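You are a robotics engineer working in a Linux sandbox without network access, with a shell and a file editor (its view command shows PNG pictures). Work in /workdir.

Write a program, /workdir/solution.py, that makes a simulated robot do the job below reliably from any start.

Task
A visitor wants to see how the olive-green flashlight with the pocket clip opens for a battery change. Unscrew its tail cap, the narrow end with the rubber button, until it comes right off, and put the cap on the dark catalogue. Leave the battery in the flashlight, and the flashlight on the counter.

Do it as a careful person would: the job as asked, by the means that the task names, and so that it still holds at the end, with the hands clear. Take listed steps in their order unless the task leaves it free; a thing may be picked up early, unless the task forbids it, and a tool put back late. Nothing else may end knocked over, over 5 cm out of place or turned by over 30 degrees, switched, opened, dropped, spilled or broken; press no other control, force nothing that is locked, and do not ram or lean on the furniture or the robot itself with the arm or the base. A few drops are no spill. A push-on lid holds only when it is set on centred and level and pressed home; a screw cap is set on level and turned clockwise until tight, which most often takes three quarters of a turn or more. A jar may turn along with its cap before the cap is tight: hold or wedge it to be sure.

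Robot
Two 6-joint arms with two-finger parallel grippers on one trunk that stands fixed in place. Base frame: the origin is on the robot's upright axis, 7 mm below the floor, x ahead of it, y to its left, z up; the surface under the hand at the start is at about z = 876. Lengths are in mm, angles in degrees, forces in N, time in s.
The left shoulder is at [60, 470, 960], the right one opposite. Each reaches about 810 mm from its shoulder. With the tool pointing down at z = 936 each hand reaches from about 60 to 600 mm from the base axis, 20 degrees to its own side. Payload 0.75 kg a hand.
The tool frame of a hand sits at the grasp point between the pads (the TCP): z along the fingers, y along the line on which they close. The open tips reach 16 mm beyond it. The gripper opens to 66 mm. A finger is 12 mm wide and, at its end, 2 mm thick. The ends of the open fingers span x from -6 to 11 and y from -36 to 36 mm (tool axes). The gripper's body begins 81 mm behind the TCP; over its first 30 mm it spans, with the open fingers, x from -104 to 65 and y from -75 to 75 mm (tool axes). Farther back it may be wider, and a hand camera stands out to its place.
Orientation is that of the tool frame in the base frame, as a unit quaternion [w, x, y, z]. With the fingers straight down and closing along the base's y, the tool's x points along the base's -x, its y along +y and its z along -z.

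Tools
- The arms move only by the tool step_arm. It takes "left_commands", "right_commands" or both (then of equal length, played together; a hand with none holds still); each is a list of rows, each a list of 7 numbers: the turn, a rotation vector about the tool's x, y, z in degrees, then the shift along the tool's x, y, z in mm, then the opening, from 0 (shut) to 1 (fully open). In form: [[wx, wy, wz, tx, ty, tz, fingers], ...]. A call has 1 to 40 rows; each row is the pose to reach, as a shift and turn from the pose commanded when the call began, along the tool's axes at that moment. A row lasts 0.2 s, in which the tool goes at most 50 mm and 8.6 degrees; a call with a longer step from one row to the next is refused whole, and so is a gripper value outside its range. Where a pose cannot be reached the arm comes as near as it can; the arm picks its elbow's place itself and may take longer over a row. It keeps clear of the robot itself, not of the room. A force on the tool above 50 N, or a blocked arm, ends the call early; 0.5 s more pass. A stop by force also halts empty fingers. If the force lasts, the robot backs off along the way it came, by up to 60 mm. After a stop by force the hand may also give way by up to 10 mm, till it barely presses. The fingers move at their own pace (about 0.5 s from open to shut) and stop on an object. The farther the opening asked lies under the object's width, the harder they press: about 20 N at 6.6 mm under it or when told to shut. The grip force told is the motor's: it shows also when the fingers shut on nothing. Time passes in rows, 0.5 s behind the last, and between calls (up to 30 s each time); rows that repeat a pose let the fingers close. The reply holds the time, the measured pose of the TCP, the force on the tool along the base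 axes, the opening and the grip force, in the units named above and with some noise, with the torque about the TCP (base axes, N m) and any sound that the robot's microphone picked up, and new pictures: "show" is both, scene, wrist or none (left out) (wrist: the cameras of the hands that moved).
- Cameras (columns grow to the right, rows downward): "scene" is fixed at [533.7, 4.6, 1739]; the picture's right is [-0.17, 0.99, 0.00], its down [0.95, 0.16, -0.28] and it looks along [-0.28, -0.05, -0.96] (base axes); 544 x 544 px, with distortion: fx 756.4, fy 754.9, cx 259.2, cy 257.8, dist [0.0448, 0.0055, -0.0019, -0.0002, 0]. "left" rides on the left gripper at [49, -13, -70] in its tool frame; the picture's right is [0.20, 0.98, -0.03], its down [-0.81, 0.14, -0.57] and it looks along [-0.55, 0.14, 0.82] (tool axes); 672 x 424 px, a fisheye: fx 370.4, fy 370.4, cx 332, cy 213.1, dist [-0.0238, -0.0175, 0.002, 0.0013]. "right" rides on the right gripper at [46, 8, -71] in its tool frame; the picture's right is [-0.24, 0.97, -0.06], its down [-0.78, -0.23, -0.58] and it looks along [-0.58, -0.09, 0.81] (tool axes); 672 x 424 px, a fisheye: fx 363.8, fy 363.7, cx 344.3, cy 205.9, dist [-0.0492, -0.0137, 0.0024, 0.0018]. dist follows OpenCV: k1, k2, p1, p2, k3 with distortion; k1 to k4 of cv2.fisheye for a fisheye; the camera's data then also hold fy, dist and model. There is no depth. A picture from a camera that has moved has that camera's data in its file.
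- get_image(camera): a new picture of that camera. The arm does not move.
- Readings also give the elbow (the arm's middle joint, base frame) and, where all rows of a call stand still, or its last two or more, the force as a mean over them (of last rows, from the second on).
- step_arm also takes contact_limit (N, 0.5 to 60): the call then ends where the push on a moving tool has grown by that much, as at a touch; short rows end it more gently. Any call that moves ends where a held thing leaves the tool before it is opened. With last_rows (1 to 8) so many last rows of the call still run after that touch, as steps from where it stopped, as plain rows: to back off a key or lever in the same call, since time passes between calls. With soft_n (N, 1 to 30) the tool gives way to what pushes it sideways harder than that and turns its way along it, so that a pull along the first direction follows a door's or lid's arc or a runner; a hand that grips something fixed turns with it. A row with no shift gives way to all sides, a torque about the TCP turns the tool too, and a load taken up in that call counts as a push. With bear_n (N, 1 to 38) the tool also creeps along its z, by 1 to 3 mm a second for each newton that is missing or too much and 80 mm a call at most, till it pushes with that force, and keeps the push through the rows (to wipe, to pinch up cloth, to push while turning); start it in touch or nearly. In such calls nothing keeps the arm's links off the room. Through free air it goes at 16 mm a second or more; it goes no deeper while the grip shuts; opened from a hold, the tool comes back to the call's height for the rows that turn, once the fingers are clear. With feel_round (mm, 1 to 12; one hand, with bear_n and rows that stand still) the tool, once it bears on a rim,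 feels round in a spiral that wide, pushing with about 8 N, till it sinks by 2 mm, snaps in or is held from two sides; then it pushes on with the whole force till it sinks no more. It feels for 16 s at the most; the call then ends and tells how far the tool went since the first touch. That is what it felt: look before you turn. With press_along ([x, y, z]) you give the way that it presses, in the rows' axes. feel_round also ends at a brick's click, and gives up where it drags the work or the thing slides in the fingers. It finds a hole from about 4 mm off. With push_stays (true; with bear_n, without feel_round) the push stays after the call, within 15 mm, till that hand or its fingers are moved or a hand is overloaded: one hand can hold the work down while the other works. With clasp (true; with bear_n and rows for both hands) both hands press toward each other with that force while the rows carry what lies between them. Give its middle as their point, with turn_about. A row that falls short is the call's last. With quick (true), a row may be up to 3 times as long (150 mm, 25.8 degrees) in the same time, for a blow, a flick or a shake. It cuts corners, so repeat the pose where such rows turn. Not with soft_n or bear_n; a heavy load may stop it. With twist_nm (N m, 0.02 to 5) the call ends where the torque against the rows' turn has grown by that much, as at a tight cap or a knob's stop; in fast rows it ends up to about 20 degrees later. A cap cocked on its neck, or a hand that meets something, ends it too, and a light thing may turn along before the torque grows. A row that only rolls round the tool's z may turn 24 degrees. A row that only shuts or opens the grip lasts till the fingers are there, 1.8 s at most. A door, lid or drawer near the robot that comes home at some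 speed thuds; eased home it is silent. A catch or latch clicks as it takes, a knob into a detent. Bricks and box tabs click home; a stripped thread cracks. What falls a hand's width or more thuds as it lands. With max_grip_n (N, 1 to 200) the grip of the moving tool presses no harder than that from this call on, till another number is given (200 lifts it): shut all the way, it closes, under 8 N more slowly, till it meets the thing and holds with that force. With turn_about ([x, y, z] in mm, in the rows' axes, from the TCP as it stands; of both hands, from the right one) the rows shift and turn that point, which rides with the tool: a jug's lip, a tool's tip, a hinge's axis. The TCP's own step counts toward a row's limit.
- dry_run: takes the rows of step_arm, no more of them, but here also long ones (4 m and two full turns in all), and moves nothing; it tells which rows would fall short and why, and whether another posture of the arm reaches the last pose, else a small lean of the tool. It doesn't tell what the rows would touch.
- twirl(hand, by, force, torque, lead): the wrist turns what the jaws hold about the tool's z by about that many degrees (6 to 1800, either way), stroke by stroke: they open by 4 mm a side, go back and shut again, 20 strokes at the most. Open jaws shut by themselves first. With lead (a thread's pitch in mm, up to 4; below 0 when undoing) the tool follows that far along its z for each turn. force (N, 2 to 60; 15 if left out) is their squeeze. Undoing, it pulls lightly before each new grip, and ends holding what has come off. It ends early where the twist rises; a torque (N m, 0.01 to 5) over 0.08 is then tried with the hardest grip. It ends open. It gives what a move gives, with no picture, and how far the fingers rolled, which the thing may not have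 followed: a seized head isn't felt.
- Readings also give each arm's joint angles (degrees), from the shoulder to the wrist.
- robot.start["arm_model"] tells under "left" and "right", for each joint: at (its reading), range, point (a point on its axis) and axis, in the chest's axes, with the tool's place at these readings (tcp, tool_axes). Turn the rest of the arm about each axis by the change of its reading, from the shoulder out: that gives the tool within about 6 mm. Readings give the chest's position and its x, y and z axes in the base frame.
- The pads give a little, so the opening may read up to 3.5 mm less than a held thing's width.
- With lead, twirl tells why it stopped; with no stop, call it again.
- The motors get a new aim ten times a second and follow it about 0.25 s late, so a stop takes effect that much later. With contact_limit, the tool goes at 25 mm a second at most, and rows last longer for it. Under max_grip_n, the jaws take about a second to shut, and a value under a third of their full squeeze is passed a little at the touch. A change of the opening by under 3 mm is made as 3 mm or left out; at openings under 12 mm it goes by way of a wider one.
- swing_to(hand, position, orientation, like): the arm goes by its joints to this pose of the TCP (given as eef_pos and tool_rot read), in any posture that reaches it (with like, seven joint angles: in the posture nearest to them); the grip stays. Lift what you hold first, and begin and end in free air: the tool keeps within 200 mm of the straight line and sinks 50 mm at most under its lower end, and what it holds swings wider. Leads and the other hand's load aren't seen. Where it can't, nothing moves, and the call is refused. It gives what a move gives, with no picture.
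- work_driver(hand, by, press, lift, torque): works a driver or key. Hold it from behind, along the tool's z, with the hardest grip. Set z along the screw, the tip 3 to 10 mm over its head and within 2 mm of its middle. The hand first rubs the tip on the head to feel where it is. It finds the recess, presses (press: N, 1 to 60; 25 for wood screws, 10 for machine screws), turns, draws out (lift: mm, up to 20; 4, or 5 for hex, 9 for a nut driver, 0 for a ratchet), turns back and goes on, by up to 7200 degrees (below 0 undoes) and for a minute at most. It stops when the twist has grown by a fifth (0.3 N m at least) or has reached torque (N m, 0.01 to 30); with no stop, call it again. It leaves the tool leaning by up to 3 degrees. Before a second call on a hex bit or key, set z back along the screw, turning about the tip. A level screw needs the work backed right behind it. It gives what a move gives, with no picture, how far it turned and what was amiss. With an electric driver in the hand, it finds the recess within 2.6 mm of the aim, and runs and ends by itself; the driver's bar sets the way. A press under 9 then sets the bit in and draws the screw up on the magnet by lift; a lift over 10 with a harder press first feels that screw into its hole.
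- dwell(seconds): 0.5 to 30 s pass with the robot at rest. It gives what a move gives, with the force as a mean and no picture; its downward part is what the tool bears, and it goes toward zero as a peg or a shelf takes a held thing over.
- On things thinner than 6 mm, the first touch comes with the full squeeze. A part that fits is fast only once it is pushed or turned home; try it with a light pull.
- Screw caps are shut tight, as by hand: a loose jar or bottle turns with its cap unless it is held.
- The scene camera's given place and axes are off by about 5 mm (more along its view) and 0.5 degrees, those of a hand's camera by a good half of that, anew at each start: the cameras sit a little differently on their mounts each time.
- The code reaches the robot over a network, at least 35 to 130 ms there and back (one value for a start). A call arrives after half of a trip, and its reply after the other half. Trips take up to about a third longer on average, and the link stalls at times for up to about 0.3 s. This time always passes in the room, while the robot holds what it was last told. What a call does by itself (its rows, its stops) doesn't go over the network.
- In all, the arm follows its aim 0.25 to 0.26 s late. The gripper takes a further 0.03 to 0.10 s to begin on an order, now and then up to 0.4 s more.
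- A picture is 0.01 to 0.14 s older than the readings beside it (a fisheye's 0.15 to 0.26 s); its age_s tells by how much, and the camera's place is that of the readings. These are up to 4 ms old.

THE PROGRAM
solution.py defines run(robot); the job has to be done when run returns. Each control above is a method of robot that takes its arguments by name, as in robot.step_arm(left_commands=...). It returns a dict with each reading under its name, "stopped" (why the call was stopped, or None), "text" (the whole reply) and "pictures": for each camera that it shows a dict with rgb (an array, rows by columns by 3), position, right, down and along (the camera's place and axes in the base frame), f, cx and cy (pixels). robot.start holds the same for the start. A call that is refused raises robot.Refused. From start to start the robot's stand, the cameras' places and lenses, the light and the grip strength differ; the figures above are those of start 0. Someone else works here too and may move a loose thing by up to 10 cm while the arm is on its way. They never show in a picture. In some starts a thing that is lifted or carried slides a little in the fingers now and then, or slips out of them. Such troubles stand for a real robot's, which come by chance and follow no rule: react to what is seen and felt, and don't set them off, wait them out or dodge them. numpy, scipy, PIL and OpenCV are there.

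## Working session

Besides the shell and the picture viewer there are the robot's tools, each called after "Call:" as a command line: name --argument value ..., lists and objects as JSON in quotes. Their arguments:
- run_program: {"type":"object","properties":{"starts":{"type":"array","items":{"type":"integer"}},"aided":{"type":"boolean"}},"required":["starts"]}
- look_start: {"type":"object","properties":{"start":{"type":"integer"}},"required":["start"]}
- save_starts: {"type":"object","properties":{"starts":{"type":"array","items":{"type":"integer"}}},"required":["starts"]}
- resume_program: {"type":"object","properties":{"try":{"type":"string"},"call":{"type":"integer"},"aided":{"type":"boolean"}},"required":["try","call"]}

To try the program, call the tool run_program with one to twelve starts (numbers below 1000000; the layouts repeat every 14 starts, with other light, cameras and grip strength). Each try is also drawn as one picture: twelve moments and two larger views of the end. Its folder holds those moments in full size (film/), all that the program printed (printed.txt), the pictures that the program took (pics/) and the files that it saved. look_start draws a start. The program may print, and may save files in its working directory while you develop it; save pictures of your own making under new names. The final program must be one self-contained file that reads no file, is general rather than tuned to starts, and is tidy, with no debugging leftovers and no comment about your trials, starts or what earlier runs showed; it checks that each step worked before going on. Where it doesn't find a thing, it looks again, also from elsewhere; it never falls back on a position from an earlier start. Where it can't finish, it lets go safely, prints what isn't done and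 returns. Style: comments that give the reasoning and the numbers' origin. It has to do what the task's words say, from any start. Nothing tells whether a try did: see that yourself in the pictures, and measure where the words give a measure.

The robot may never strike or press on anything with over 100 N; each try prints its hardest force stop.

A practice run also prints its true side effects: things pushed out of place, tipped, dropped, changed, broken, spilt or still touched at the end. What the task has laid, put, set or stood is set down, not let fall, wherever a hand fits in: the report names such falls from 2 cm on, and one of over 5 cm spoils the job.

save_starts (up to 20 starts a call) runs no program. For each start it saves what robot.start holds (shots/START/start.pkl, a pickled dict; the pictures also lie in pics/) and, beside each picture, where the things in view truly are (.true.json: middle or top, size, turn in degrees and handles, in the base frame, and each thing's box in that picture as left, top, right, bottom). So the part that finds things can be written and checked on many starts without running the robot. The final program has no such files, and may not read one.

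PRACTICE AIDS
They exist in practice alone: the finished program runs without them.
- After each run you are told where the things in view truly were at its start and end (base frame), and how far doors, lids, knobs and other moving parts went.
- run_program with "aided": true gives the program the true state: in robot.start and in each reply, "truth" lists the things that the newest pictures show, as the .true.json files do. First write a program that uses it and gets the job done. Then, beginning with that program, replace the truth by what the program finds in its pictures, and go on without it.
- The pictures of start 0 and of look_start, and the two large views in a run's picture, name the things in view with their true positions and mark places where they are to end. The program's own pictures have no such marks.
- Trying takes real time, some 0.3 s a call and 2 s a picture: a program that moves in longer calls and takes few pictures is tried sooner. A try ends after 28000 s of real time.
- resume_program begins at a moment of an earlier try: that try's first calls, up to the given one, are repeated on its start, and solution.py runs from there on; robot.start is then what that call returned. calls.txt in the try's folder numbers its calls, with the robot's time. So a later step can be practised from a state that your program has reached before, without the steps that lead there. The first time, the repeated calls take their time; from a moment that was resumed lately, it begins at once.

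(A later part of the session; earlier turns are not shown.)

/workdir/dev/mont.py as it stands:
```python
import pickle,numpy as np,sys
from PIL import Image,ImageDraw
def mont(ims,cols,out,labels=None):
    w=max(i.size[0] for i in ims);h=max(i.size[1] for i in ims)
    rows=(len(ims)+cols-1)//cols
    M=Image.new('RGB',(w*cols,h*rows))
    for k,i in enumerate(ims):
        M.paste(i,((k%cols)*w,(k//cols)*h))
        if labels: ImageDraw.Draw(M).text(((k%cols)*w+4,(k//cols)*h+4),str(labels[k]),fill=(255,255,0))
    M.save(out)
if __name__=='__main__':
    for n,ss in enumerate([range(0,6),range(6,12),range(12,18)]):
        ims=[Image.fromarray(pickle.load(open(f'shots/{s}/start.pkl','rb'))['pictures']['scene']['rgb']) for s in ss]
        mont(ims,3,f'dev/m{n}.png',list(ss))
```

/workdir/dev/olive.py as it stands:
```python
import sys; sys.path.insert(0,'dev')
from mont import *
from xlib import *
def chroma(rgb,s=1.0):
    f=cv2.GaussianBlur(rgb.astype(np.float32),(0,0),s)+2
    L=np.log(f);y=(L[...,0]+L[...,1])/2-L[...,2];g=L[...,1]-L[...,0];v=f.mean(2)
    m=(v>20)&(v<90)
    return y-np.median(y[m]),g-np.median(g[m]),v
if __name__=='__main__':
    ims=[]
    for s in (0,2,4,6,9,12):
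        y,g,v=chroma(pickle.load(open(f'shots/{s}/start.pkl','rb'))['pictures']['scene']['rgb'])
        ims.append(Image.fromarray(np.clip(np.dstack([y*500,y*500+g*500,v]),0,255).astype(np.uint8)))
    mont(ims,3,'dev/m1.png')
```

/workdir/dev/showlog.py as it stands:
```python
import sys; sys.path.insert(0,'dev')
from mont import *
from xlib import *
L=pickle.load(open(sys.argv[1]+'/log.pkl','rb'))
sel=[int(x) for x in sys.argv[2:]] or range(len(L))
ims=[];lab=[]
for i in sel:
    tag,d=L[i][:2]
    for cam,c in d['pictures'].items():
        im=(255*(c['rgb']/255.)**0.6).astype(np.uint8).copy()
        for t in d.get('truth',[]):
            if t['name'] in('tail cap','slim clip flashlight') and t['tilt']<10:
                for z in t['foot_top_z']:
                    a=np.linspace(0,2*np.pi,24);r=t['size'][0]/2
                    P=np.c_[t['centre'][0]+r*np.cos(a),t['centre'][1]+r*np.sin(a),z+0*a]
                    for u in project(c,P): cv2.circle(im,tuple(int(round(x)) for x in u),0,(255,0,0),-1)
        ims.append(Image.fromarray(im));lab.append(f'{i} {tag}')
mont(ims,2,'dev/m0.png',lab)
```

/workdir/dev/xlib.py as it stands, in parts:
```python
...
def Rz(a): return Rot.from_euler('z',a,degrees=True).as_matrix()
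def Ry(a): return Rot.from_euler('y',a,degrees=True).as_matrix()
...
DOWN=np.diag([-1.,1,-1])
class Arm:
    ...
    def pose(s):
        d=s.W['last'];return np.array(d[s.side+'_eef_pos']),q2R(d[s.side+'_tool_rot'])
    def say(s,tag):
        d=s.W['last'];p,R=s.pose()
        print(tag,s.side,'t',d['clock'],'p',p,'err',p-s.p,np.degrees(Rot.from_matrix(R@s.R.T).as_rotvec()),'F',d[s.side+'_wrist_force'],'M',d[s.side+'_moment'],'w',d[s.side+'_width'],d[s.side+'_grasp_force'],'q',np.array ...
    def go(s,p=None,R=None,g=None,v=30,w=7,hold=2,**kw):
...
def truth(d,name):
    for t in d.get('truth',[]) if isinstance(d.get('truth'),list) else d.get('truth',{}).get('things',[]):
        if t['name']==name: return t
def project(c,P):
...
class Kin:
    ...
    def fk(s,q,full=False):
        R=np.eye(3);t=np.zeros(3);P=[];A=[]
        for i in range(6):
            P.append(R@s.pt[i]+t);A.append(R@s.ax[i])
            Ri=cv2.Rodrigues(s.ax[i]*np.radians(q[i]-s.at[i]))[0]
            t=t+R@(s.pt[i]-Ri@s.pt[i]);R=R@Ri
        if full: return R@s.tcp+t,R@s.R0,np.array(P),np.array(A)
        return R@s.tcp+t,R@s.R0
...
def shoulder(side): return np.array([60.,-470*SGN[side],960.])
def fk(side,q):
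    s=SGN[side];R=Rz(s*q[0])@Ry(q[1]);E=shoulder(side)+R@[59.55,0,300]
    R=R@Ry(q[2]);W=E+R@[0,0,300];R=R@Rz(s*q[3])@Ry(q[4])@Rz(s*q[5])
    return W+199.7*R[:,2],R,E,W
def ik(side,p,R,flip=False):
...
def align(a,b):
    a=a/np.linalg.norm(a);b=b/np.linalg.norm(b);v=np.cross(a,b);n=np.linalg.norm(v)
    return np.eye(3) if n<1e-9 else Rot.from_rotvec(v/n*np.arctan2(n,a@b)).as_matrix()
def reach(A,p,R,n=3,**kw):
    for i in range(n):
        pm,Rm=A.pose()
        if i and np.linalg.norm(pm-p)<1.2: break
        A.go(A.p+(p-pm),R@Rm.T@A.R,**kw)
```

View /workdir/dev/m1.png

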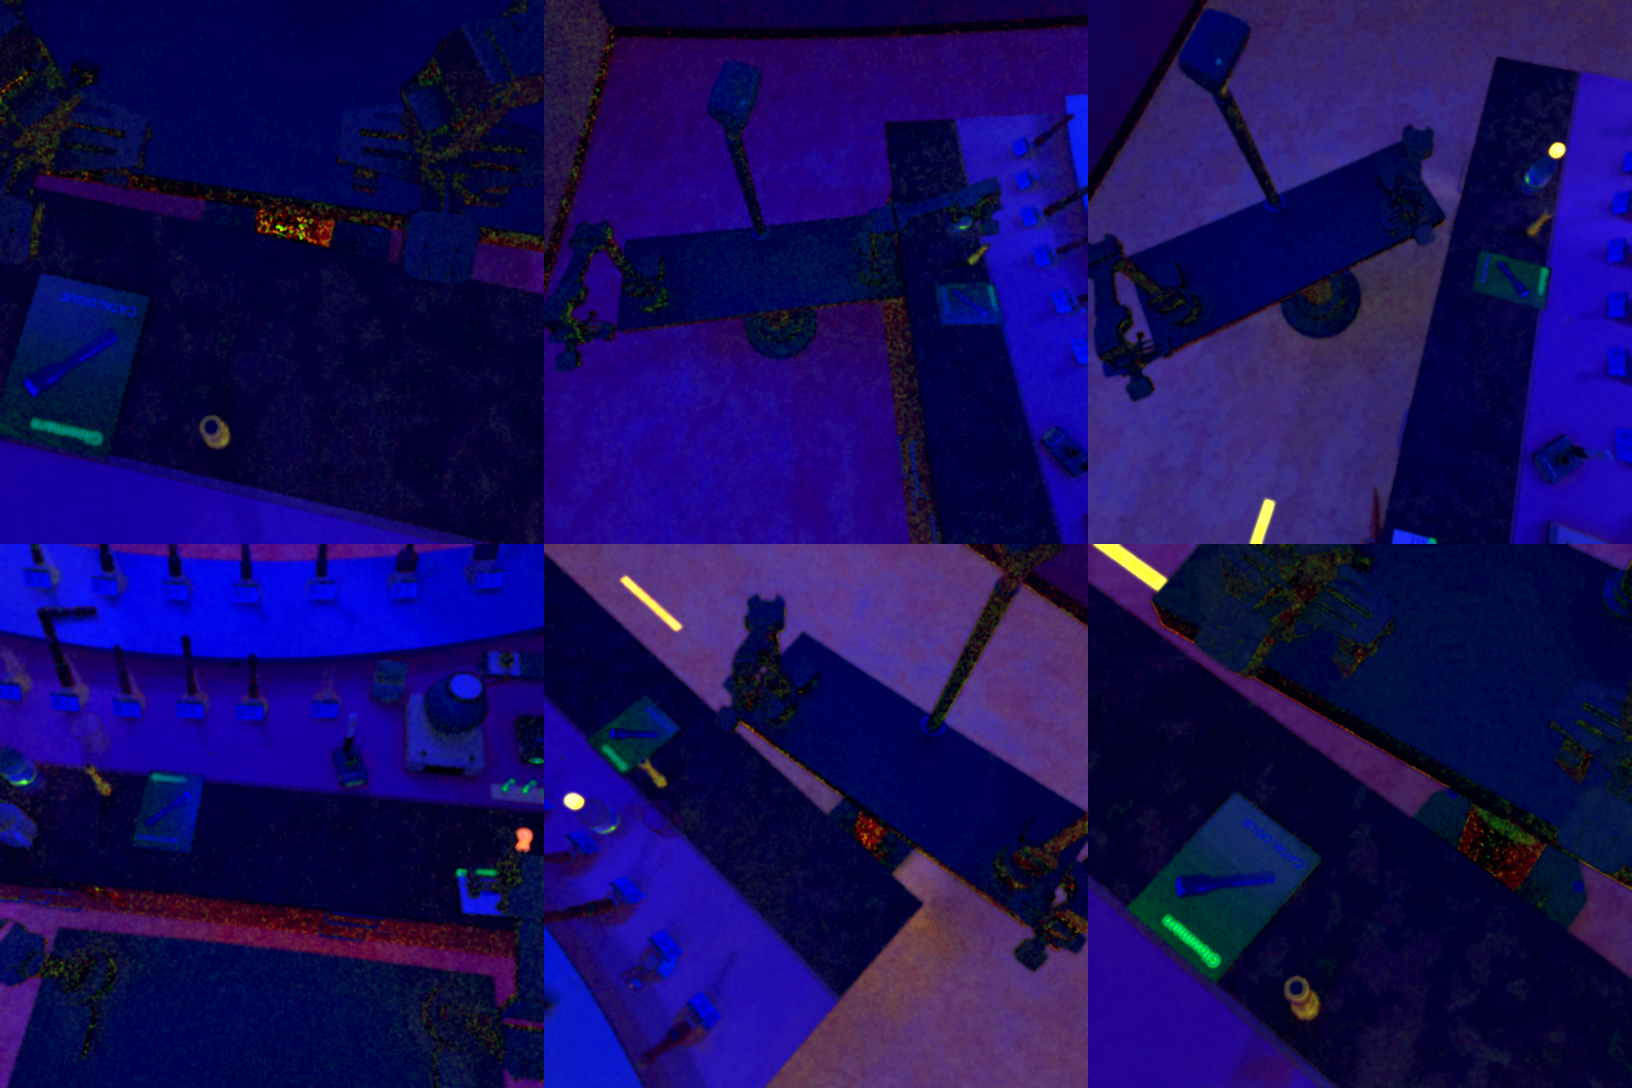

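```bash
cd /workdir && python3 dev/showlog.py runs/006_start1 0 1 2 3 5 4
```

```text
(no output)
```

View /workdir/dev/m0.png

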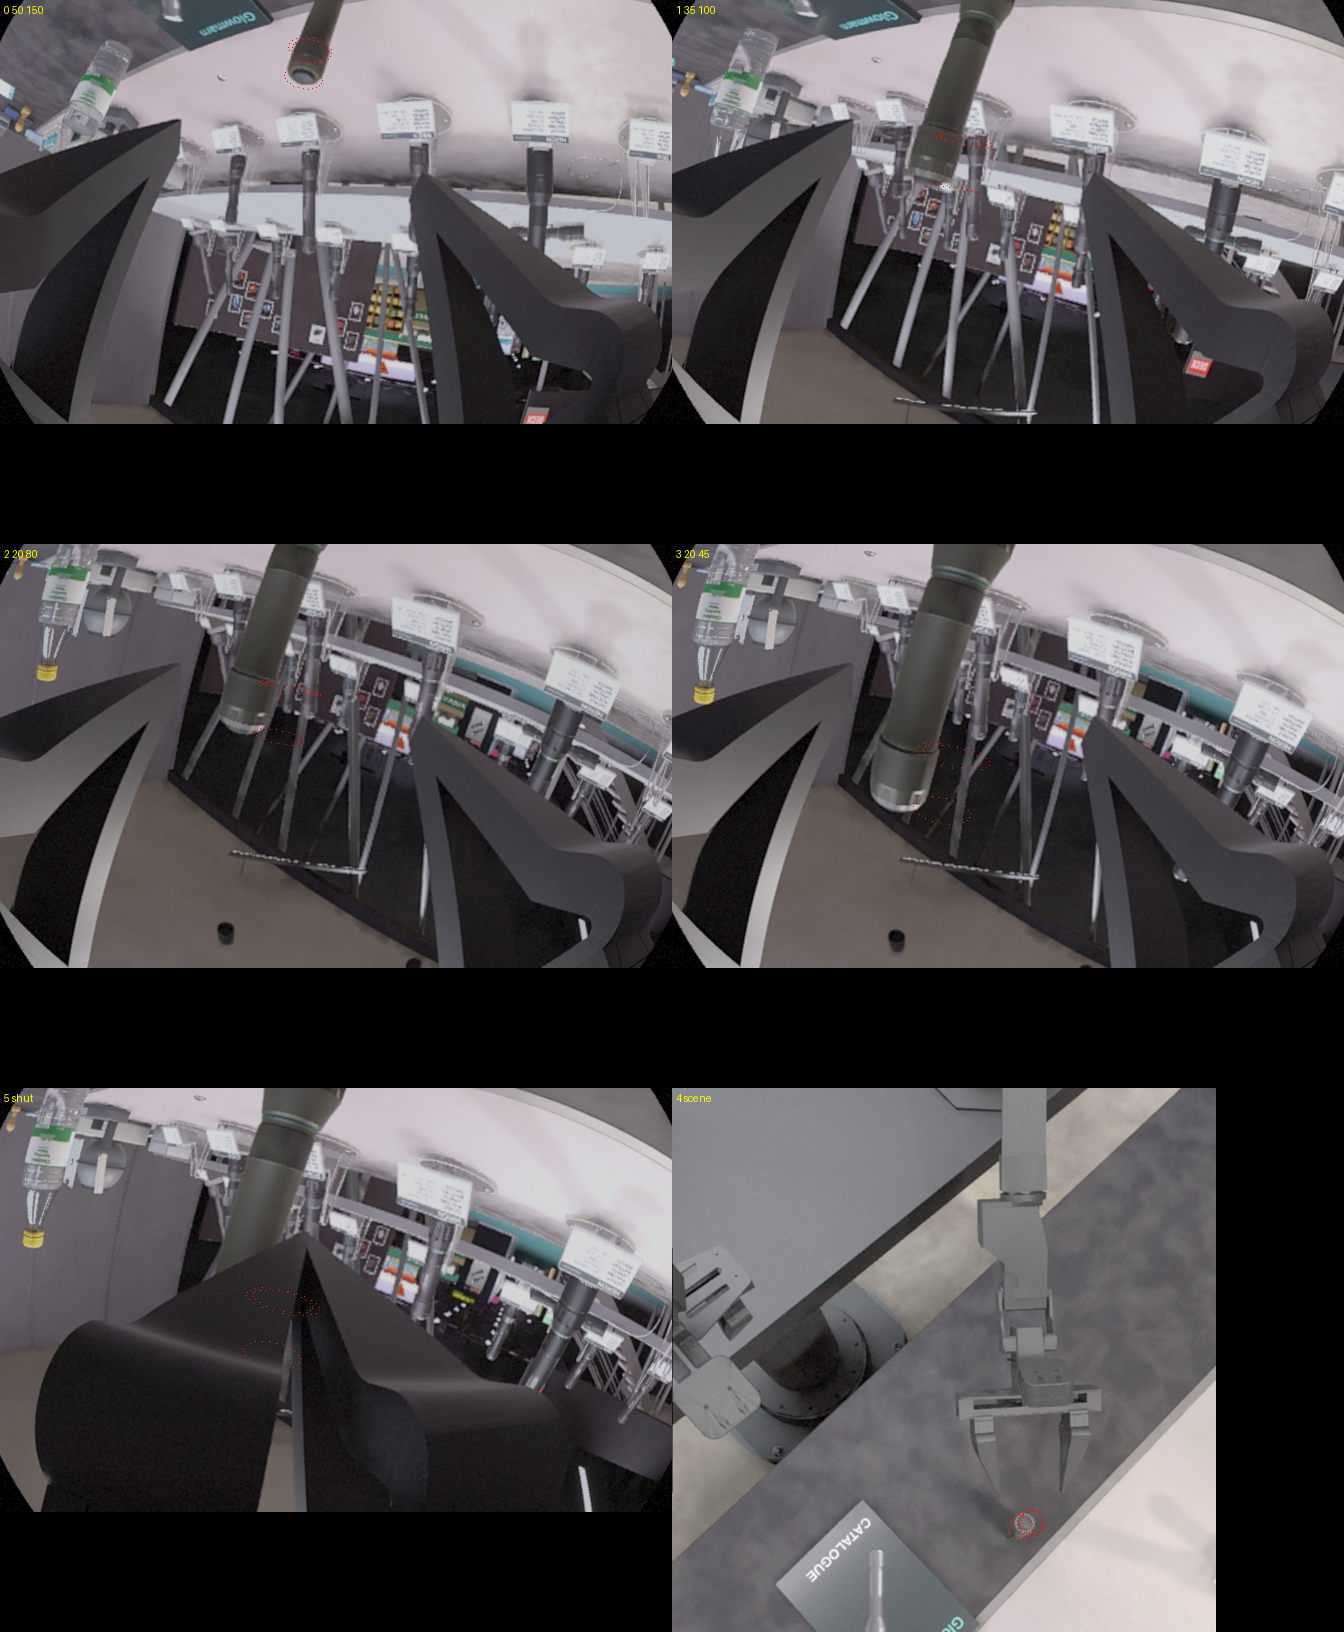

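```bash
cd /workdir && cat > dev/e3.py <<'E'
def run(robot):
    W={'last':robot.start};log=[]
    cap=truth(robot.start,'tail cap');c=np.array(cap['centre'])
    side='left'
    A=Arm(robot,side,W)
    def snap(tag,cam=side):
        A.say(tag)
        d=robot.get_image(camera=cam);log.append((tag,d,W['last']))
        print('      ',[(t['name'][:5],t['centre'],t.get('yaw'),t.get('tilt')) for t in d['truth'] if 'yaw' in t and np.linalg.norm(t['centre']-c)<100])
        return d
    top=np.array([128.8,830.7,1108]);u=top-[135.5,823.7,960.1];u/=np.linalg.norm(u)
    top+=[0,1.5,0]
    R=align(np.array([0,0,1.]),u)@DOWN
    A.go(A.p+[0,0,20],DOWN)
    A.go(top+u*80,R)
    reach(A,top+u*25,R)
    reach(A,top-u*7,R,v=10)
    A.go(g=0,hold=4)
    def txt(d): print([l for l in d['text'].split('\n') if not l.startswith(('left_','right_','chest','clock','left joints'))],[k for k in d if not k.startswith(('left','right','chest'))])
    def turn(a,n0=10,**kw):
        n=int(abs(a)/10)
        d=robot.step_arm(left_commands=[[0,0,0,0,0,0,0]]*n0+[[0,0,-a*(i+1)/n,0,0,0,0] for i in range(n)],**kw);W['last']=d
    turn(60,20,bear_n=16);snap('16')
    turn(40,20,bear_n=6);snap('6')
    turn(40,20,bear_n=1);snap('1')
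    for i in range(5):
        d=robot.twirl(hand='left',by=-240,force=40,lead=-1);W['last']=d;txt(d);snap('twirl')
        if d['left_grasp_force']>5: break
    A.p,A.R=A.pose()
    A.go(A.p+u*45,v=5,g=0 if d['left_grasp_force']>5 else 1);snap('lift')
    A.go(A.p+A.R[:,0]*60);snap('side')
    print([t for t in log[-1][1]['truth'] if 'batt' in t['name']])
    pickle.dump(log,open('log.pkl','wb'))
E
cat dev/xlib.py dev/e3.py > solution.py
```

```text
(no output)
```

Call:
run_program --starts '[2]' --aided true

```text
start 2: the program ran to its end; ended at 66 s after 20 calls; force stops 0; side effects: finch was pushed out of place; finch/cap is still touched; picture: runs/007_start2/film.png
truly, at the start (base frame, mm): slim clip flashlight middle [118.0, 836.0, 1024.0], turned 82.0 degrees; lid middle [-37.0, 815.0, 1182.0], turned 130.0 degrees; finch flashlight tail switch middle [118.0, 836.0, 1112.0], slid to -0.0 (shut 0.0, open 3.0); tail cap middle [118.0, 836.0, 1097.0], turned 82.0 degrees; water bottle middle [-37.0, 815.0, 1075.0], turned 130.0 degrees; finch flashlight pocket clip middle [132.0, 834.0, 1054.0], turned to -0.0 degrees (shut 0.0, open 6.0); bound catalogue middle [286.0, 776.0, 969.0], turned -6.0 degrees; spec card middle [140.0, 1088.0, 1002.0], turned -4.0 degrees; spec card middle [-40.0, 1107.0, 1002.0], turned -5.0 degrees; slim fluted flashlight middle [139.0, 1156.0, 1063.0], turned -4.0 degrees
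truly, at the end (base frame, mm): slim clip flashlight middle [146.0, 882.0, 1069.0], turned 133.0 degrees; tail cap middle [147.0, 882.0, 1143.0], turned -45.0 degrees; finch flashlight tail switch middle [147.0, 882.0, 1158.0], slid to -0.0 (shut 0.0, open 3.0); finch flashlight pocket clip middle [157.0, 892.0, 1099.0], turned to -0.0 degrees (shut 0.0, open 6.0); lid middle [-37.0, 815.0, 1182.0], turned 130.0 degrees; water bottle middle [-37.0, 815.0, 1075.0], turned 130.0 degrees; bound catalogue middle [286.0, 776.0, 969.0], turned -6.0 degrees; spec card middle [140.0, 1088.0, 1002.0], turned -4.0 degrees; slim fluted flashlight middle [139.0, 1156.0, 1063.0], turned -4.0 degrees; spec card middle [325.0, 1084.0, 1002.0], turned -3.0 degrees; spec card middle [-40.0, 1107.0, 1002.0], turned -5.0 degrees; slim finned flashlight middle [331.0, 1158.0, 1079.0], turned -3.0 degrees; long flashlight middle [-32.0, 1190.0, 1103.0], turned -5.0 degrees; spec card middle [500.0, 1078.0, 1002.0], turned -2.0 degrees
truly, parts that move: finch flashlight tail switch slides from 0 (shut) to 3 (open) mm: -0 at the start, -0 to -0 on the way, -0 at the end; finch flashlight pocket clip turns from 0 (shut) to 6 (open) degrees: -0 at the start, -0 to -0 on the way, -0 at the end; wren flashlight tail switch slides from 0 (shut) to 3 (open) mm: -0 at the start, -0 to -0 on the way, -0 at the end
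16 left t 17.8 p [ 129.4  827.1 1099.9] err [ 0.6 -1.6 -6.6] [-0.5  0.4 59.2] F [0.5, 10.5, 30.2] M [-0.35, 0.1, -0.09] w 24.3 33.1 q [-80.   1.   0.  82.   3.  97. -21.] None
       [('slim ', [118.0, 831.0, 1024.0], 127.0, 0), ('tail ', [118.0, 831.0, 1097.0], 140.0, 0)]
6 left t 23.4 p [ 129.2  827.  1099.7] err [ 0.4 -1.7 -6.8] [-3.4  1.8 99.5] F [-0.6, -3.3, 11.1] M [0.09, 0.25, -0.02] w 24.3 33.1 q [-80.   1.   0.  81.   3.  98.  19.] None
       [('slim ', [118.0, 831.0, 1024.0], 128.0, 0), ('tail ', [118.0, 831.0, 1097.0], -180.0, 0)]
1 left t 28.9 p [ 128.9  826.8 1099.6] err [ 0.1 -1.9 -6.9] [ -5.6   2.6 139.5] F [-1.7, -3.9, 9.2] M [-0.11, 0.18, -0.03] w 24.3 33.2 q [-80.   1.   0.  81.   3.  98.  59.] None
       [('slim ', [118.0, 831.0, 1024.0], 128.0, 0), ('tail ', [118.0, 831.0, 1097.0], -140.0, 0)]
['fingers rolled: -93.0', 'strokes: 5', 'stopped: the arm has no room for the strokes'] ['stopped', 'text', 'clock', 'fingers rolled', 'strokes', 'truth', 'pictures']
twirl left t 60.8 p [ 128.7  824.8 1101.4] err [-0.1 -3.9 -5.1] [   5.2   -3.8 -122.3] F [0.8, 3.2, 2.5] M [-0.13, -0.01, -0.02] w 24.6 32.9 q [-80.   2.   0.  80.   3. 100. 157.] the arm has no room for the strokes
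       [('slim ', [118.0, 831.0, 1024.0], 132.0, 1), ('tail ', [119.0, 831.0, 1098.0], -46.0, 1)]
lift left t 63.7 p [ 126.3  824.3 1148.1] err [-0.4 -2.6  1.8] [0.4 0.1 0.3] F [-2.9, -17.4, -16.1] M [0.39, 0.0, 0.02] w 24.6 32.9 q [-81.   4.   0.  68.   3. 109. 158.] None
       [('slim ', [116.0, 830.0, 1070.0], 133.0, 1), ('tail ', [117.0, 830.0, 1144.0], -45.0, 1)]
side left t 65.5 p [ 155.   876.5 1147. ] err [-4. -1.  1.] [0.1 0.2 0.4] F [-5.2, -22.4, -18.7] M [0.26, 0.01, 0.01] w 24.6 33.2 q [-78.  17.   0.  50.   3. 114. 161.] None
       [('slim ', [146.0, 882.0, 1069.0], 133.0, 1), ('tail ', [147.0, 882.0, 1143.0], -45.0, 1)]
[]
```

```bash
cd /workdir && python3 - <<'E'
s=open('dev/e3.py').read()
i=s.index("    turn(60,20,bear_n=16)");j=s.index("    print([t for t in log")
s=s[:i]+'''    turn(70,20,bear_n=17);snap('17')
    turn(20,20,bear_n=1);snap('1')
    def rows(r):
        W['last']=robot.step_arm(left_commands=r)
    def roll(a,g,dz=0): 
        n=int(abs(a)/15);rows([[0,0,-a*min(1,(i+1)/n),0,0,-dz*min(1,(i+1)/n),g] for i in range(n+1)])
    roll(90,0);snap('free')
    for i in range(6):
        rows([[0,0,0,0,0,0,.6]]*2);roll(-180,.6);rows([[0,0,0,0,0,0,0]]*2)
        roll(180,0,.5);snap('stroke')
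    A.p,A.R=A.pose()
    A.go(A.p+u*45,v=5,g=0);snap('lift')
    A.go(A.p+A.R[:,0]*40);snap('side')
'''+s[j:]
open('dev/e3.py','w').write(s)
E
cat dev/xlib.py dev/e3.py > solution.py
```

```text
(no output)
```

Call:
run_program --starts '[2]' --aided true

```text
start 2: the program ran to its end; ended at 83 s after 47 calls; force stops 0; side effects: finch was pushed out of place; picture: runs/008_start2/film.png
truly, at the start (base frame, mm): slim clip flashlight middle [118.0, 836.0, 1024.0], turned 82.0 degrees; lid middle [-37.0, 815.0, 1182.0], turned 130.0 degrees; finch flashlight tail switch middle [118.0, 836.0, 1112.0], slid to -0.0 (shut 0.0, open 3.0); tail cap middle [118.0, 836.0, 1097.0], turned 82.0 degrees; water bottle middle [-37.0, 815.0, 1075.0], turned 130.0 degrees; finch flashlight pocket clip middle [132.0, 834.0, 1054.0], turned to -0.0 degrees (shut 0.0, open 6.0); bound catalogue middle [286.0, 776.0, 969.0], turned -6.0 degrees; spec card middle [140.0, 1088.0, 1002.0], turned -4.0 degrees; spec card middle [-40.0, 1107.0, 1002.0], turned -5.0 degrees; slim fluted flashlight middle [139.0, 1156.0, 1063.0], turned -4.0 degrees
truly, at the end (base frame, mm): slim clip flashlight middle [93.0, 762.0, 979.0], turned -12.0 degrees; lid middle [-37.0, 815.0, 1182.0], turned 130.0 degrees; water bottle middle [-37.0, 815.0, 1075.0], turned 130.0 degrees; bound catalogue middle [286.0, 776.0, 969.0], turned -6.0 degrees; tail cap middle [78.0, 691.0, 979.0], turned 165.0 degrees; spec card middle [140.0, 1088.0, 1002.0], turned -4.0 degrees; slim fluted flashlight middle [139.0, 1156.0, 1063.0], turned -4.0 degrees; spec card middle [325.0, 1084.0, 1002.0], turned -3.0 degrees; spec card middle [-40.0, 1107.0, 1002.0], turned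 -5.0 degrees; slim finned flashlight middle [331.0, 1158.0, 1079.0], turned -3.0 degrees; long flashlight middle [-32.0, 1190.0, 1103.0], turned -5.0 degrees; spec card middle [500.0, 1078.0, 1002.0], turned -2.0 degrees
truly, parts that move: finch flashlight tail switch slides from 0 (shut) to 3 (open) mm: -0 at the start, -0 to -0 on the way, -0 at the end; finch flashlight pocket clip turns from 0 (shut) to 6 (open) degrees: -0 at the start, -0 to -0 on the way, -0 at the end
  0.  83.   3.  96. -11.] None
       [('slim ', [120.0, 831.0, 1024.0], 143.0, 0), ('tail ', [120.0, 831.0, 1097.0], 150.0, 0)]
1 left t 22.1 p [ 129.7  826.5 1097.5] err [ 2.  -1.4 -9.8] [-3.3  1.1 88.9] F [1.1, 1.9, 14.6] M [-0.06, 0.13, -0.09] w 24.3 32.9 q [-80.   1.   0.  82.   3.  97.   9.] None
       [('slim ', [119.0, 831.0, 1024.0], 159.0, 0), ('tail ', [119.0, 831.0, 1097.0], 169.0, 0)]
free left t 24.3 p [ 129.3  826.6 1097.4] err [ 1.6 -1.3 -9.9] [ -8.8   2.5 179.5] F [0.5, 2.2, 14.8] M [-0.49, 0.25, -0.06] w 24.3 33.1 q [-80.   1.   0.  82.   3.  97. 100.] None
       [('slim ', [118.0, 831.0, 1024.0], 166.0, 0), ('tail ', [118.0, 831.0, 1097.0], -100.0, 1)]
stroke left t 33.3 p [ 127.5  827.  1089.5] err [ -0.2  -0.9 -17.8] [   8.6   -4.3 -179.7] F [0.0, 0.1, 5.1] M [0.0, 0.08, -0.07] w 26.2 33.2 q [-81.   2.   0.  83.   3.  97. 100.] None
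       [('slim ', [114.0, 836.0, 1024.0], -15.0, 3), ('tail ', [116.0, 832.0, 1098.0], 81.0, 3)]
stroke left t 42.4 p [ 129.   826.3 1089.2] err [  1.3  -1.6 -18.1] [ -8.6   4.9 179.3] F [-0.5, -3.6, 0.1] M [-0.25, 0.19, -0.03] w 25.9 33.3 q [-81.   2.   0.  82.   3.  97.  99.] None
       [('slim ', [120.0, 828.0, 1024.0], 162.0, 3), ('tail ', [116.0, 829.0, 1098.0], -102.0, 3)]
stroke left t 51.2 p [ 129.   826.1 1089.4] err [  1.3  -1.8 -17.9] [ -8.4   4.9 179.6] F [-3.2, -14.8, -3.8] M [0.4, 0.02, -0.01] w 23.0 32.5 q [-81.   2.   0.  82.   3.  97. 100.] None
       [('slim ', [111.0, 834.0, 1025.0], -23.0, 4), ('tail ', [113.0, 830.0, 1098.0], 79.0, 4)]
stroke left t 60.2 p [ 129.   826.1 1090.2] err [  1.3  -1.8 -17.1] [   8.8   -5.  -179.7] F [-2.6, -14.5, -9.1] M [0.18, -0.02, 0.0] w 0.0 25.9 q [-81.   2.   0.  82.   3.  97. 100.] None
       []
stroke left t 69.3 p [ 129.8  827.3 1090.6] err [  2.1  -0.6 -16.7] [ -8.8   4.5 179.6] F [1.6, 1.9, 4.9] M [-0.38, 0.16, -0.01] w 0.0 25.7 q [-81.   2.   0.  82.   3.  97. 100.] None
       []
stroke left t 78.4 p [ 129.1  826.  1090.5] err [  1.4  -1.9 -16.8] [ -8.8   5.2 179.5] F [-1.3, -10.9, -7.8] M [0.23, 0.02, -0.05] w 0.0 25.7 q [-81.   2.   0.  82.   3.  98. 100.] None
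       []
lift left t 81.3 p [ 127.2  826.8 1135.9] err [ 0.1 -1.3  0.5] [0.3 0.  0. ] F [-2.1, -16.7, -13.8] M [0.41, 0.04, 0.02] w 0.0 25.6 q [-81.   4.   0.  71.   3. 106. 100.] None
       []
side left t 82.9 p [ 164.4  826.7 1137.6] err [-2.6 -1.5  0.3] [0.2 0.1 0.2] F [-5.8, -15.9, -14.6] M [0.4, -0.02, 0.02] w 0.0 25.6 q [-75.   5.   0.  69.   3. 107. 106.] None
       []
[]
```

```bash
cd /workdir
cat > dev/e5.py <<'E'
def run(robot):
    W={'last':robot.start};log=[]
    b=truth(robot.start,'slim clip flashlight');c=np.array(b['centre'])
    side='left' if c[1]>100 else 'right'
    A=Arm(robot,side,W)
    cam=robot.start['pictures'][side];p0,R0=A.pose()
    cp=R0.T@(cam['position']-p0);ca=R0.T@cam['along']
    def snap(tag,cam=side):
        d=robot.get_image(camera=cam);log.append((tag,d,W['last']))
    v=c-shoulder(side);az=np.degrees(np.arctan2(v[1],v[0]))
    rng=np.random.default_rng(1);P=[]
    while len(P)<16:
        R=Rz(az+rng.uniform(-40,40))@Ry(90+rng.uniform(55,110))@Rz(rng.uniform(-120,120))
        p=c-R@ca*rng.uniform(170,300)-R@cp
        q=ik(side,p,R)
        if q is None or q[2]<25 or q[4]>120 or abs(q[5])>160 or abs(q[3])>90 or q[2]>140: continue
        if p[2]<c[2]+110 or (p+R@[-110,0,-96])[2]<c[2]+200: continue
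        if any(np.linalg.norm((t['centre']-p)[:2])<130 for t in robot.start['truth'] if t['name']=='lid') and p[2]<c[2]+200: continue
        P.append((q[5],p,R,q))
    P.sort(key=lambda x:x[0])
    for _,p,R,q in P:
        q0=ik(side,A.p,A.R);n=int(np.abs(q-q0).max()/4)+2
        for ks in np.array_split(np.arange(1,n+1),n//36+1):
            rows=[]
            for k in list(ks)+[ks[-1]]*3:
                pp,RR=fk(side,q0+(q-q0)*k/n)[:2]
                rows.append([*map(float,np.degrees(Rot.from_matrix(A.R.T@RR).as_rotvec())),*map(float,A.R.T@(pp-A.p)),1])
            W['last']=robot.step_arm(**{side+'_commands':rows},quick=True);A.p,A.R=pp,RR
        snap('v')
    A.say('end')
    pickle.dump(log,open('log.pkl','wb'))
E
cat dev/xlib.py dev/e5.py > solution.py
```

```text
(no output)
```

Call:
run_program --starts '[8,13]' --aided true

```text
start 8: the program ran to its end; ended at 45 s after 32 calls; force stops 0; side effects: none; picture: runs/009_start8/film.png
truly, at the start (base frame, mm): slim clip flashlight middle [155.0, -844.0, 1045.0], turned -101.0 degrees; finch flashlight tail switch middle [155.0, -844.0, 1133.0], slid to -0.0 (shut 0.0, open 3.0); tail cap middle [155.0, -844.0, 1118.0], turned -101.0 degrees; finch flashlight pocket clip middle [141.0, -842.0, 1075.0], turned to -0.0 degrees (shut 0.0, open 6.0); bound catalogue middle [-43.0, -813.0, 989.0], turned -176.0 degrees; tumbler middle [234.0, -666.0, 1032.0], turned 144.0 degrees; spec card middle [159.0, -1094.0, 1023.0], turned -173.0 degrees; spec card middle [-25.0, -1125.0, 1023.0], turned -172.0 degrees
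truly, at the end (base frame, mm): slim clip flashlight middle [155.0, -844.0, 1045.0], turned -101.0 degrees; finch flashlight tail switch middle [155.0, -844.0, 1133.0], slid to -0.0 (shut 0.0, open 3.0); tail cap middle [155.0, -844.0, 1118.0], turned -101.0 degrees; tumbler middle [234.0, -666.0, 1032.0], turned 144.0 degrees; spec card middle [341.0, -1079.0, 1023.0], turned -175.0 degrees; spec card middle [159.0, -1094.0, 1023.0], turned -173.0 degrees; slim fluted flashlight middle [173.0, -1161.0, 1084.0], turned -173.0 degrees; long flashlight middle [349.0, -1163.0, 1125.0], turned -175.0 degrees; tail cap middle [176.0, -1186.0, 1149.0], turned -173.0 degrees; wren flashlight tail switch middle [177.0, -1192.0, 1163.0], slid to -0.0 (shut 0.0, open 3.0); bound catalogue middle [-43.0, -813.0, 989.0], turned -176.0 degrees; tail cap middle [352.0, -1198.0, 1231.0], turned -175.0 degrees; heron flashlight tail switch middle [353.0, -1203.0, 1245.0], slid to -0.0 (shut 0.0, open 3.0); spec card middle [518.0, -1085.0, 1023.0], turned -176.0 degrees; spec card middle [-25.0, -1125.0, 1023.0], turned -172.0 degrees; slim finned flashlight middle [-17.0, -1199.0, 1100.0], turned -172.0 degrees
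truly, parts that move: finch flashlight tail switch slides from 0 (shut) to 3 (open) mm: -0 at the start, -0 to -0 on the way, -0 at the end; finch flashlight pocket clip turns from 0 (shut) to 6 (open) degrees: -0 at the start, -0 to -0 on the way, -0 at the end; stoat flashlight tail switch slides from 0 (shut) to 3 (open) mm: -0 at the start, -0 to -0 on the way, -0 at the end; wren flashlight tail switch slides from 0 (shut) to 3 (open) mm: -0 at the start, -0 to -0 on the way, -0 at the end; heron flashlight tail switch slides from 0 (shut) to 3 (open) mm: -0 at the start, -0 to -0 on the way, -0 at the end
end right t 45.2 p [ 234.3 -874.  1164.1] err [ 0.7  1.8 -1.1] [-0.   0.7  0.4] F [-10.3, 24.3, -20.9] M [-0.32, -0.04, -0.04] w 66.0 0.0 q [-66.  22.   0.  38.  -2. 117. 126.] None

start 13: the program ran to its end; ended at 51 s after 33 calls; force stops 0; side effects: none; picture: runs/009_start13/film.png
truly, at the start (base frame, mm): slim clip flashlight middle [544.0, -71.0, 933.0], turned -4.0 degrees; finch flashlight tail switch middle [544.0, -71.0, 1012.0], slid to -0.0 (shut 0.0, open 2.0); tail cap middle [544.0, -71.0, 999.0], turned -4.0 degrees; finch flashlight pocket clip middle [543.0, -84.0, 960.0], turned to -0.0 degrees (shut 0.0, open 6.0); bound catalogue middle [495.0, -227.0, 884.0], turned -95.0 degrees; lid middle [696.0, 61.0, 1075.0], turned 15.0 degrees
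truly, at the end (base frame, mm): slim clip flashlight middle [544.0, -71.0, 933.0], turned -4.0 degrees; finch flashlight tail switch middle [544.0, -71.0, 1012.0], slid to -0.0 (shut 0.0, open 2.0); tail cap middle [544.0, -71.0, 999.0], turned -4.0 degrees; finch flashlight pocket clip middle [543.0, -84.0, 960.0], turned to -0.0 degrees (shut 0.0, open 6.0); bound catalogue middle [495.0, -227.0, 884.0], turned -95.0 degrees; lid middle [696.0, 61.0, 1075.0], turned 15.0 degrees; water bottle middle [696.0, 61.0, 979.0], turned 15.0 degrees; spec card middle [772.0, -92.0, 914.0], turned -93.0 degrees; spec card middle [771.0, -258.0, 914.0], turned -92.0 degrees; slim fluted flashlight middle [833.0, -90.0, 968.0], turned -93.0 degrees; spec card middle [786.0, 69.0, 914.0], turned -94.0 degrees; tail cap middle [855.0, -91.0, 1026.0], turned -93.0 degrees
truly, parts that move: finch flashlight tail switch slides from 0 (shut) to 2 (open) mm: -0 at the start, -0 to -0 on the way, -0 at the end; finch flashlight pocket clip turns from 0 (shut) to 6 (open) degrees: -0 at the start, -0 to -0 on the way, -0 at the end; wren flashlight tail switch slides from 0 (shut) to 2 (open) mm: -0 at the start, -0 to -0 on the way, -0 at the end; heron flashlight tail switch slides from 0 (shut) to 2 (open) mm: -0 at the start, -0 to -0 on the way, -0 at the end; stoat flashlight tail switch slides from 0 (shut) to 2 (open) mm: -0 at the start, -0 to -0 on the way, -0 at the end
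end right t 51.0 p [ 422.3  -91.9 1081.5] err [-0.4 -3.4  3. ] [ 0.4 -0.2  0. ] F [-12.5, -12.7, -9.1] M [0.32, -0.27, -0.03] w 66.0 0.1 q [43. 14.  0. 71.  8. 67. 56.] None
```

```bash
cd /workdir && cat > dev/rect.py <<'E'
import sys; sys.path.insert(0,'dev')
from olive import *
ims=[];ims2=[]
for run in ('009_start8','009_start13'):
  for tag,d,last in pickle.load(open(f'runs/{run}/log.pkl','rb')):
    c=d['pictures']['right'];t=truth(d,'slim clip flashlight');P=np.array(t['centre'])
    v=P-c['position'];v/=np.linalg.norm(v);e=np.cross(v,[0,0,1]);e/=np.linalg.norm(e);u=np.cross(e,v)
    a,b=np.meshgrid(np.arange(-50,50)*.8,np.arange(-100,100)*.8)
    uv=project(c,P+a.reshape(-1,1)*e-b.reshape(-1,1)*u).astype(np.float32).reshape(*a.shape,2)
    ims.append(Image.fromarray(cv2.remap(np.clip(c['rgb']*2.5,0,255).astype(np.uint8),uv,None,cv2.INTER_LINEAR)))
    y,g,v=chroma(c['rgb'])
    ims2.append(Image.fromarray(cv2.remap(np.clip(np.dstack([y*500,y*500+g*500,v]),0,255).astype(np.uint8),uv,None,cv2.INTER_LINEAR)))
mont(ims+ims2,16,'dev/m0.png',list(range(16))*4)
E
python3 dev/rect.py
```

```text
(no output)
```

View /workdir/dev/m0.png

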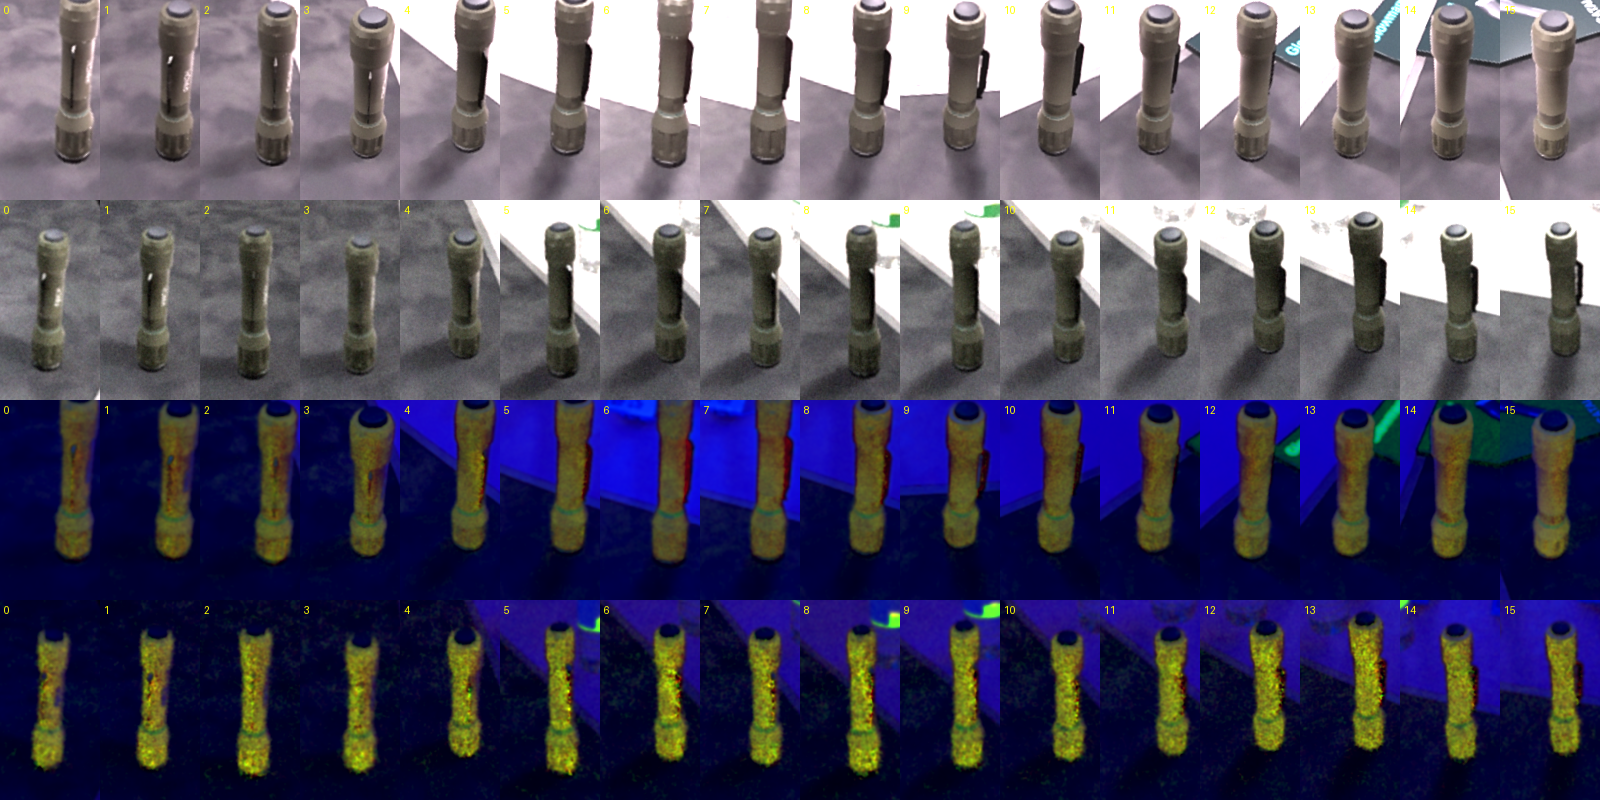

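```bash
cd /workdir && cat > dev/rect2.py <<'E'
import sys; sys.path.insert(0,'dev')
from olive import *
ims=[]
for run,i,cam in (('009_start8',6,'right'),('009_start8',7,'right'),('009_start8',0,'right'),('006_start1',2,'left'),('006_start1',3,'left')):
    tag,d,last=pickle.load(open(f'runs/{run}/log.pkl','rb'))[i]
    c=d['pictures'][cam];t=truth(d,'slim clip flashlight');P=np.array(t['centre']);P[2]=t['foot_top_z'][0]
    v=P-c['position'];v/=np.linalg.norm(v);e=np.cross(v,[0,0,1]);e/=np.linalg.norm(e);u=np.array([0,0,1.])
    print(c['position']-P)
    a,b=np.meshgrid(np.arange(-150,150)*.2+10,np.arange(-850,50)*.2)
    uv=project(c,P+a.reshape(-1,1)*e-b.reshape(-1,1)*u).astype(np.float32).reshape(*a.shape,2)
    im=cv2.remap(np.clip(c['rgb']*2.5,0,255).astype(np.uint8),uv,None,cv2.INTER_CUBIC)
    for k in range(0,900,50): cv2.line(im,(0,k),(15,k),(255,0,0))
    ims.append(Image.fromarray(im))
mont(ims,5,'dev/m0.png')
E
python3 dev/rect2.py
```

```text
[-111.   217.8  228.9]
[-96.2 215.9 229.4]
[-224.    -2.8  256.5]
[-126.6   95.2   88. ]
[-103.    74.7   67.2]
```

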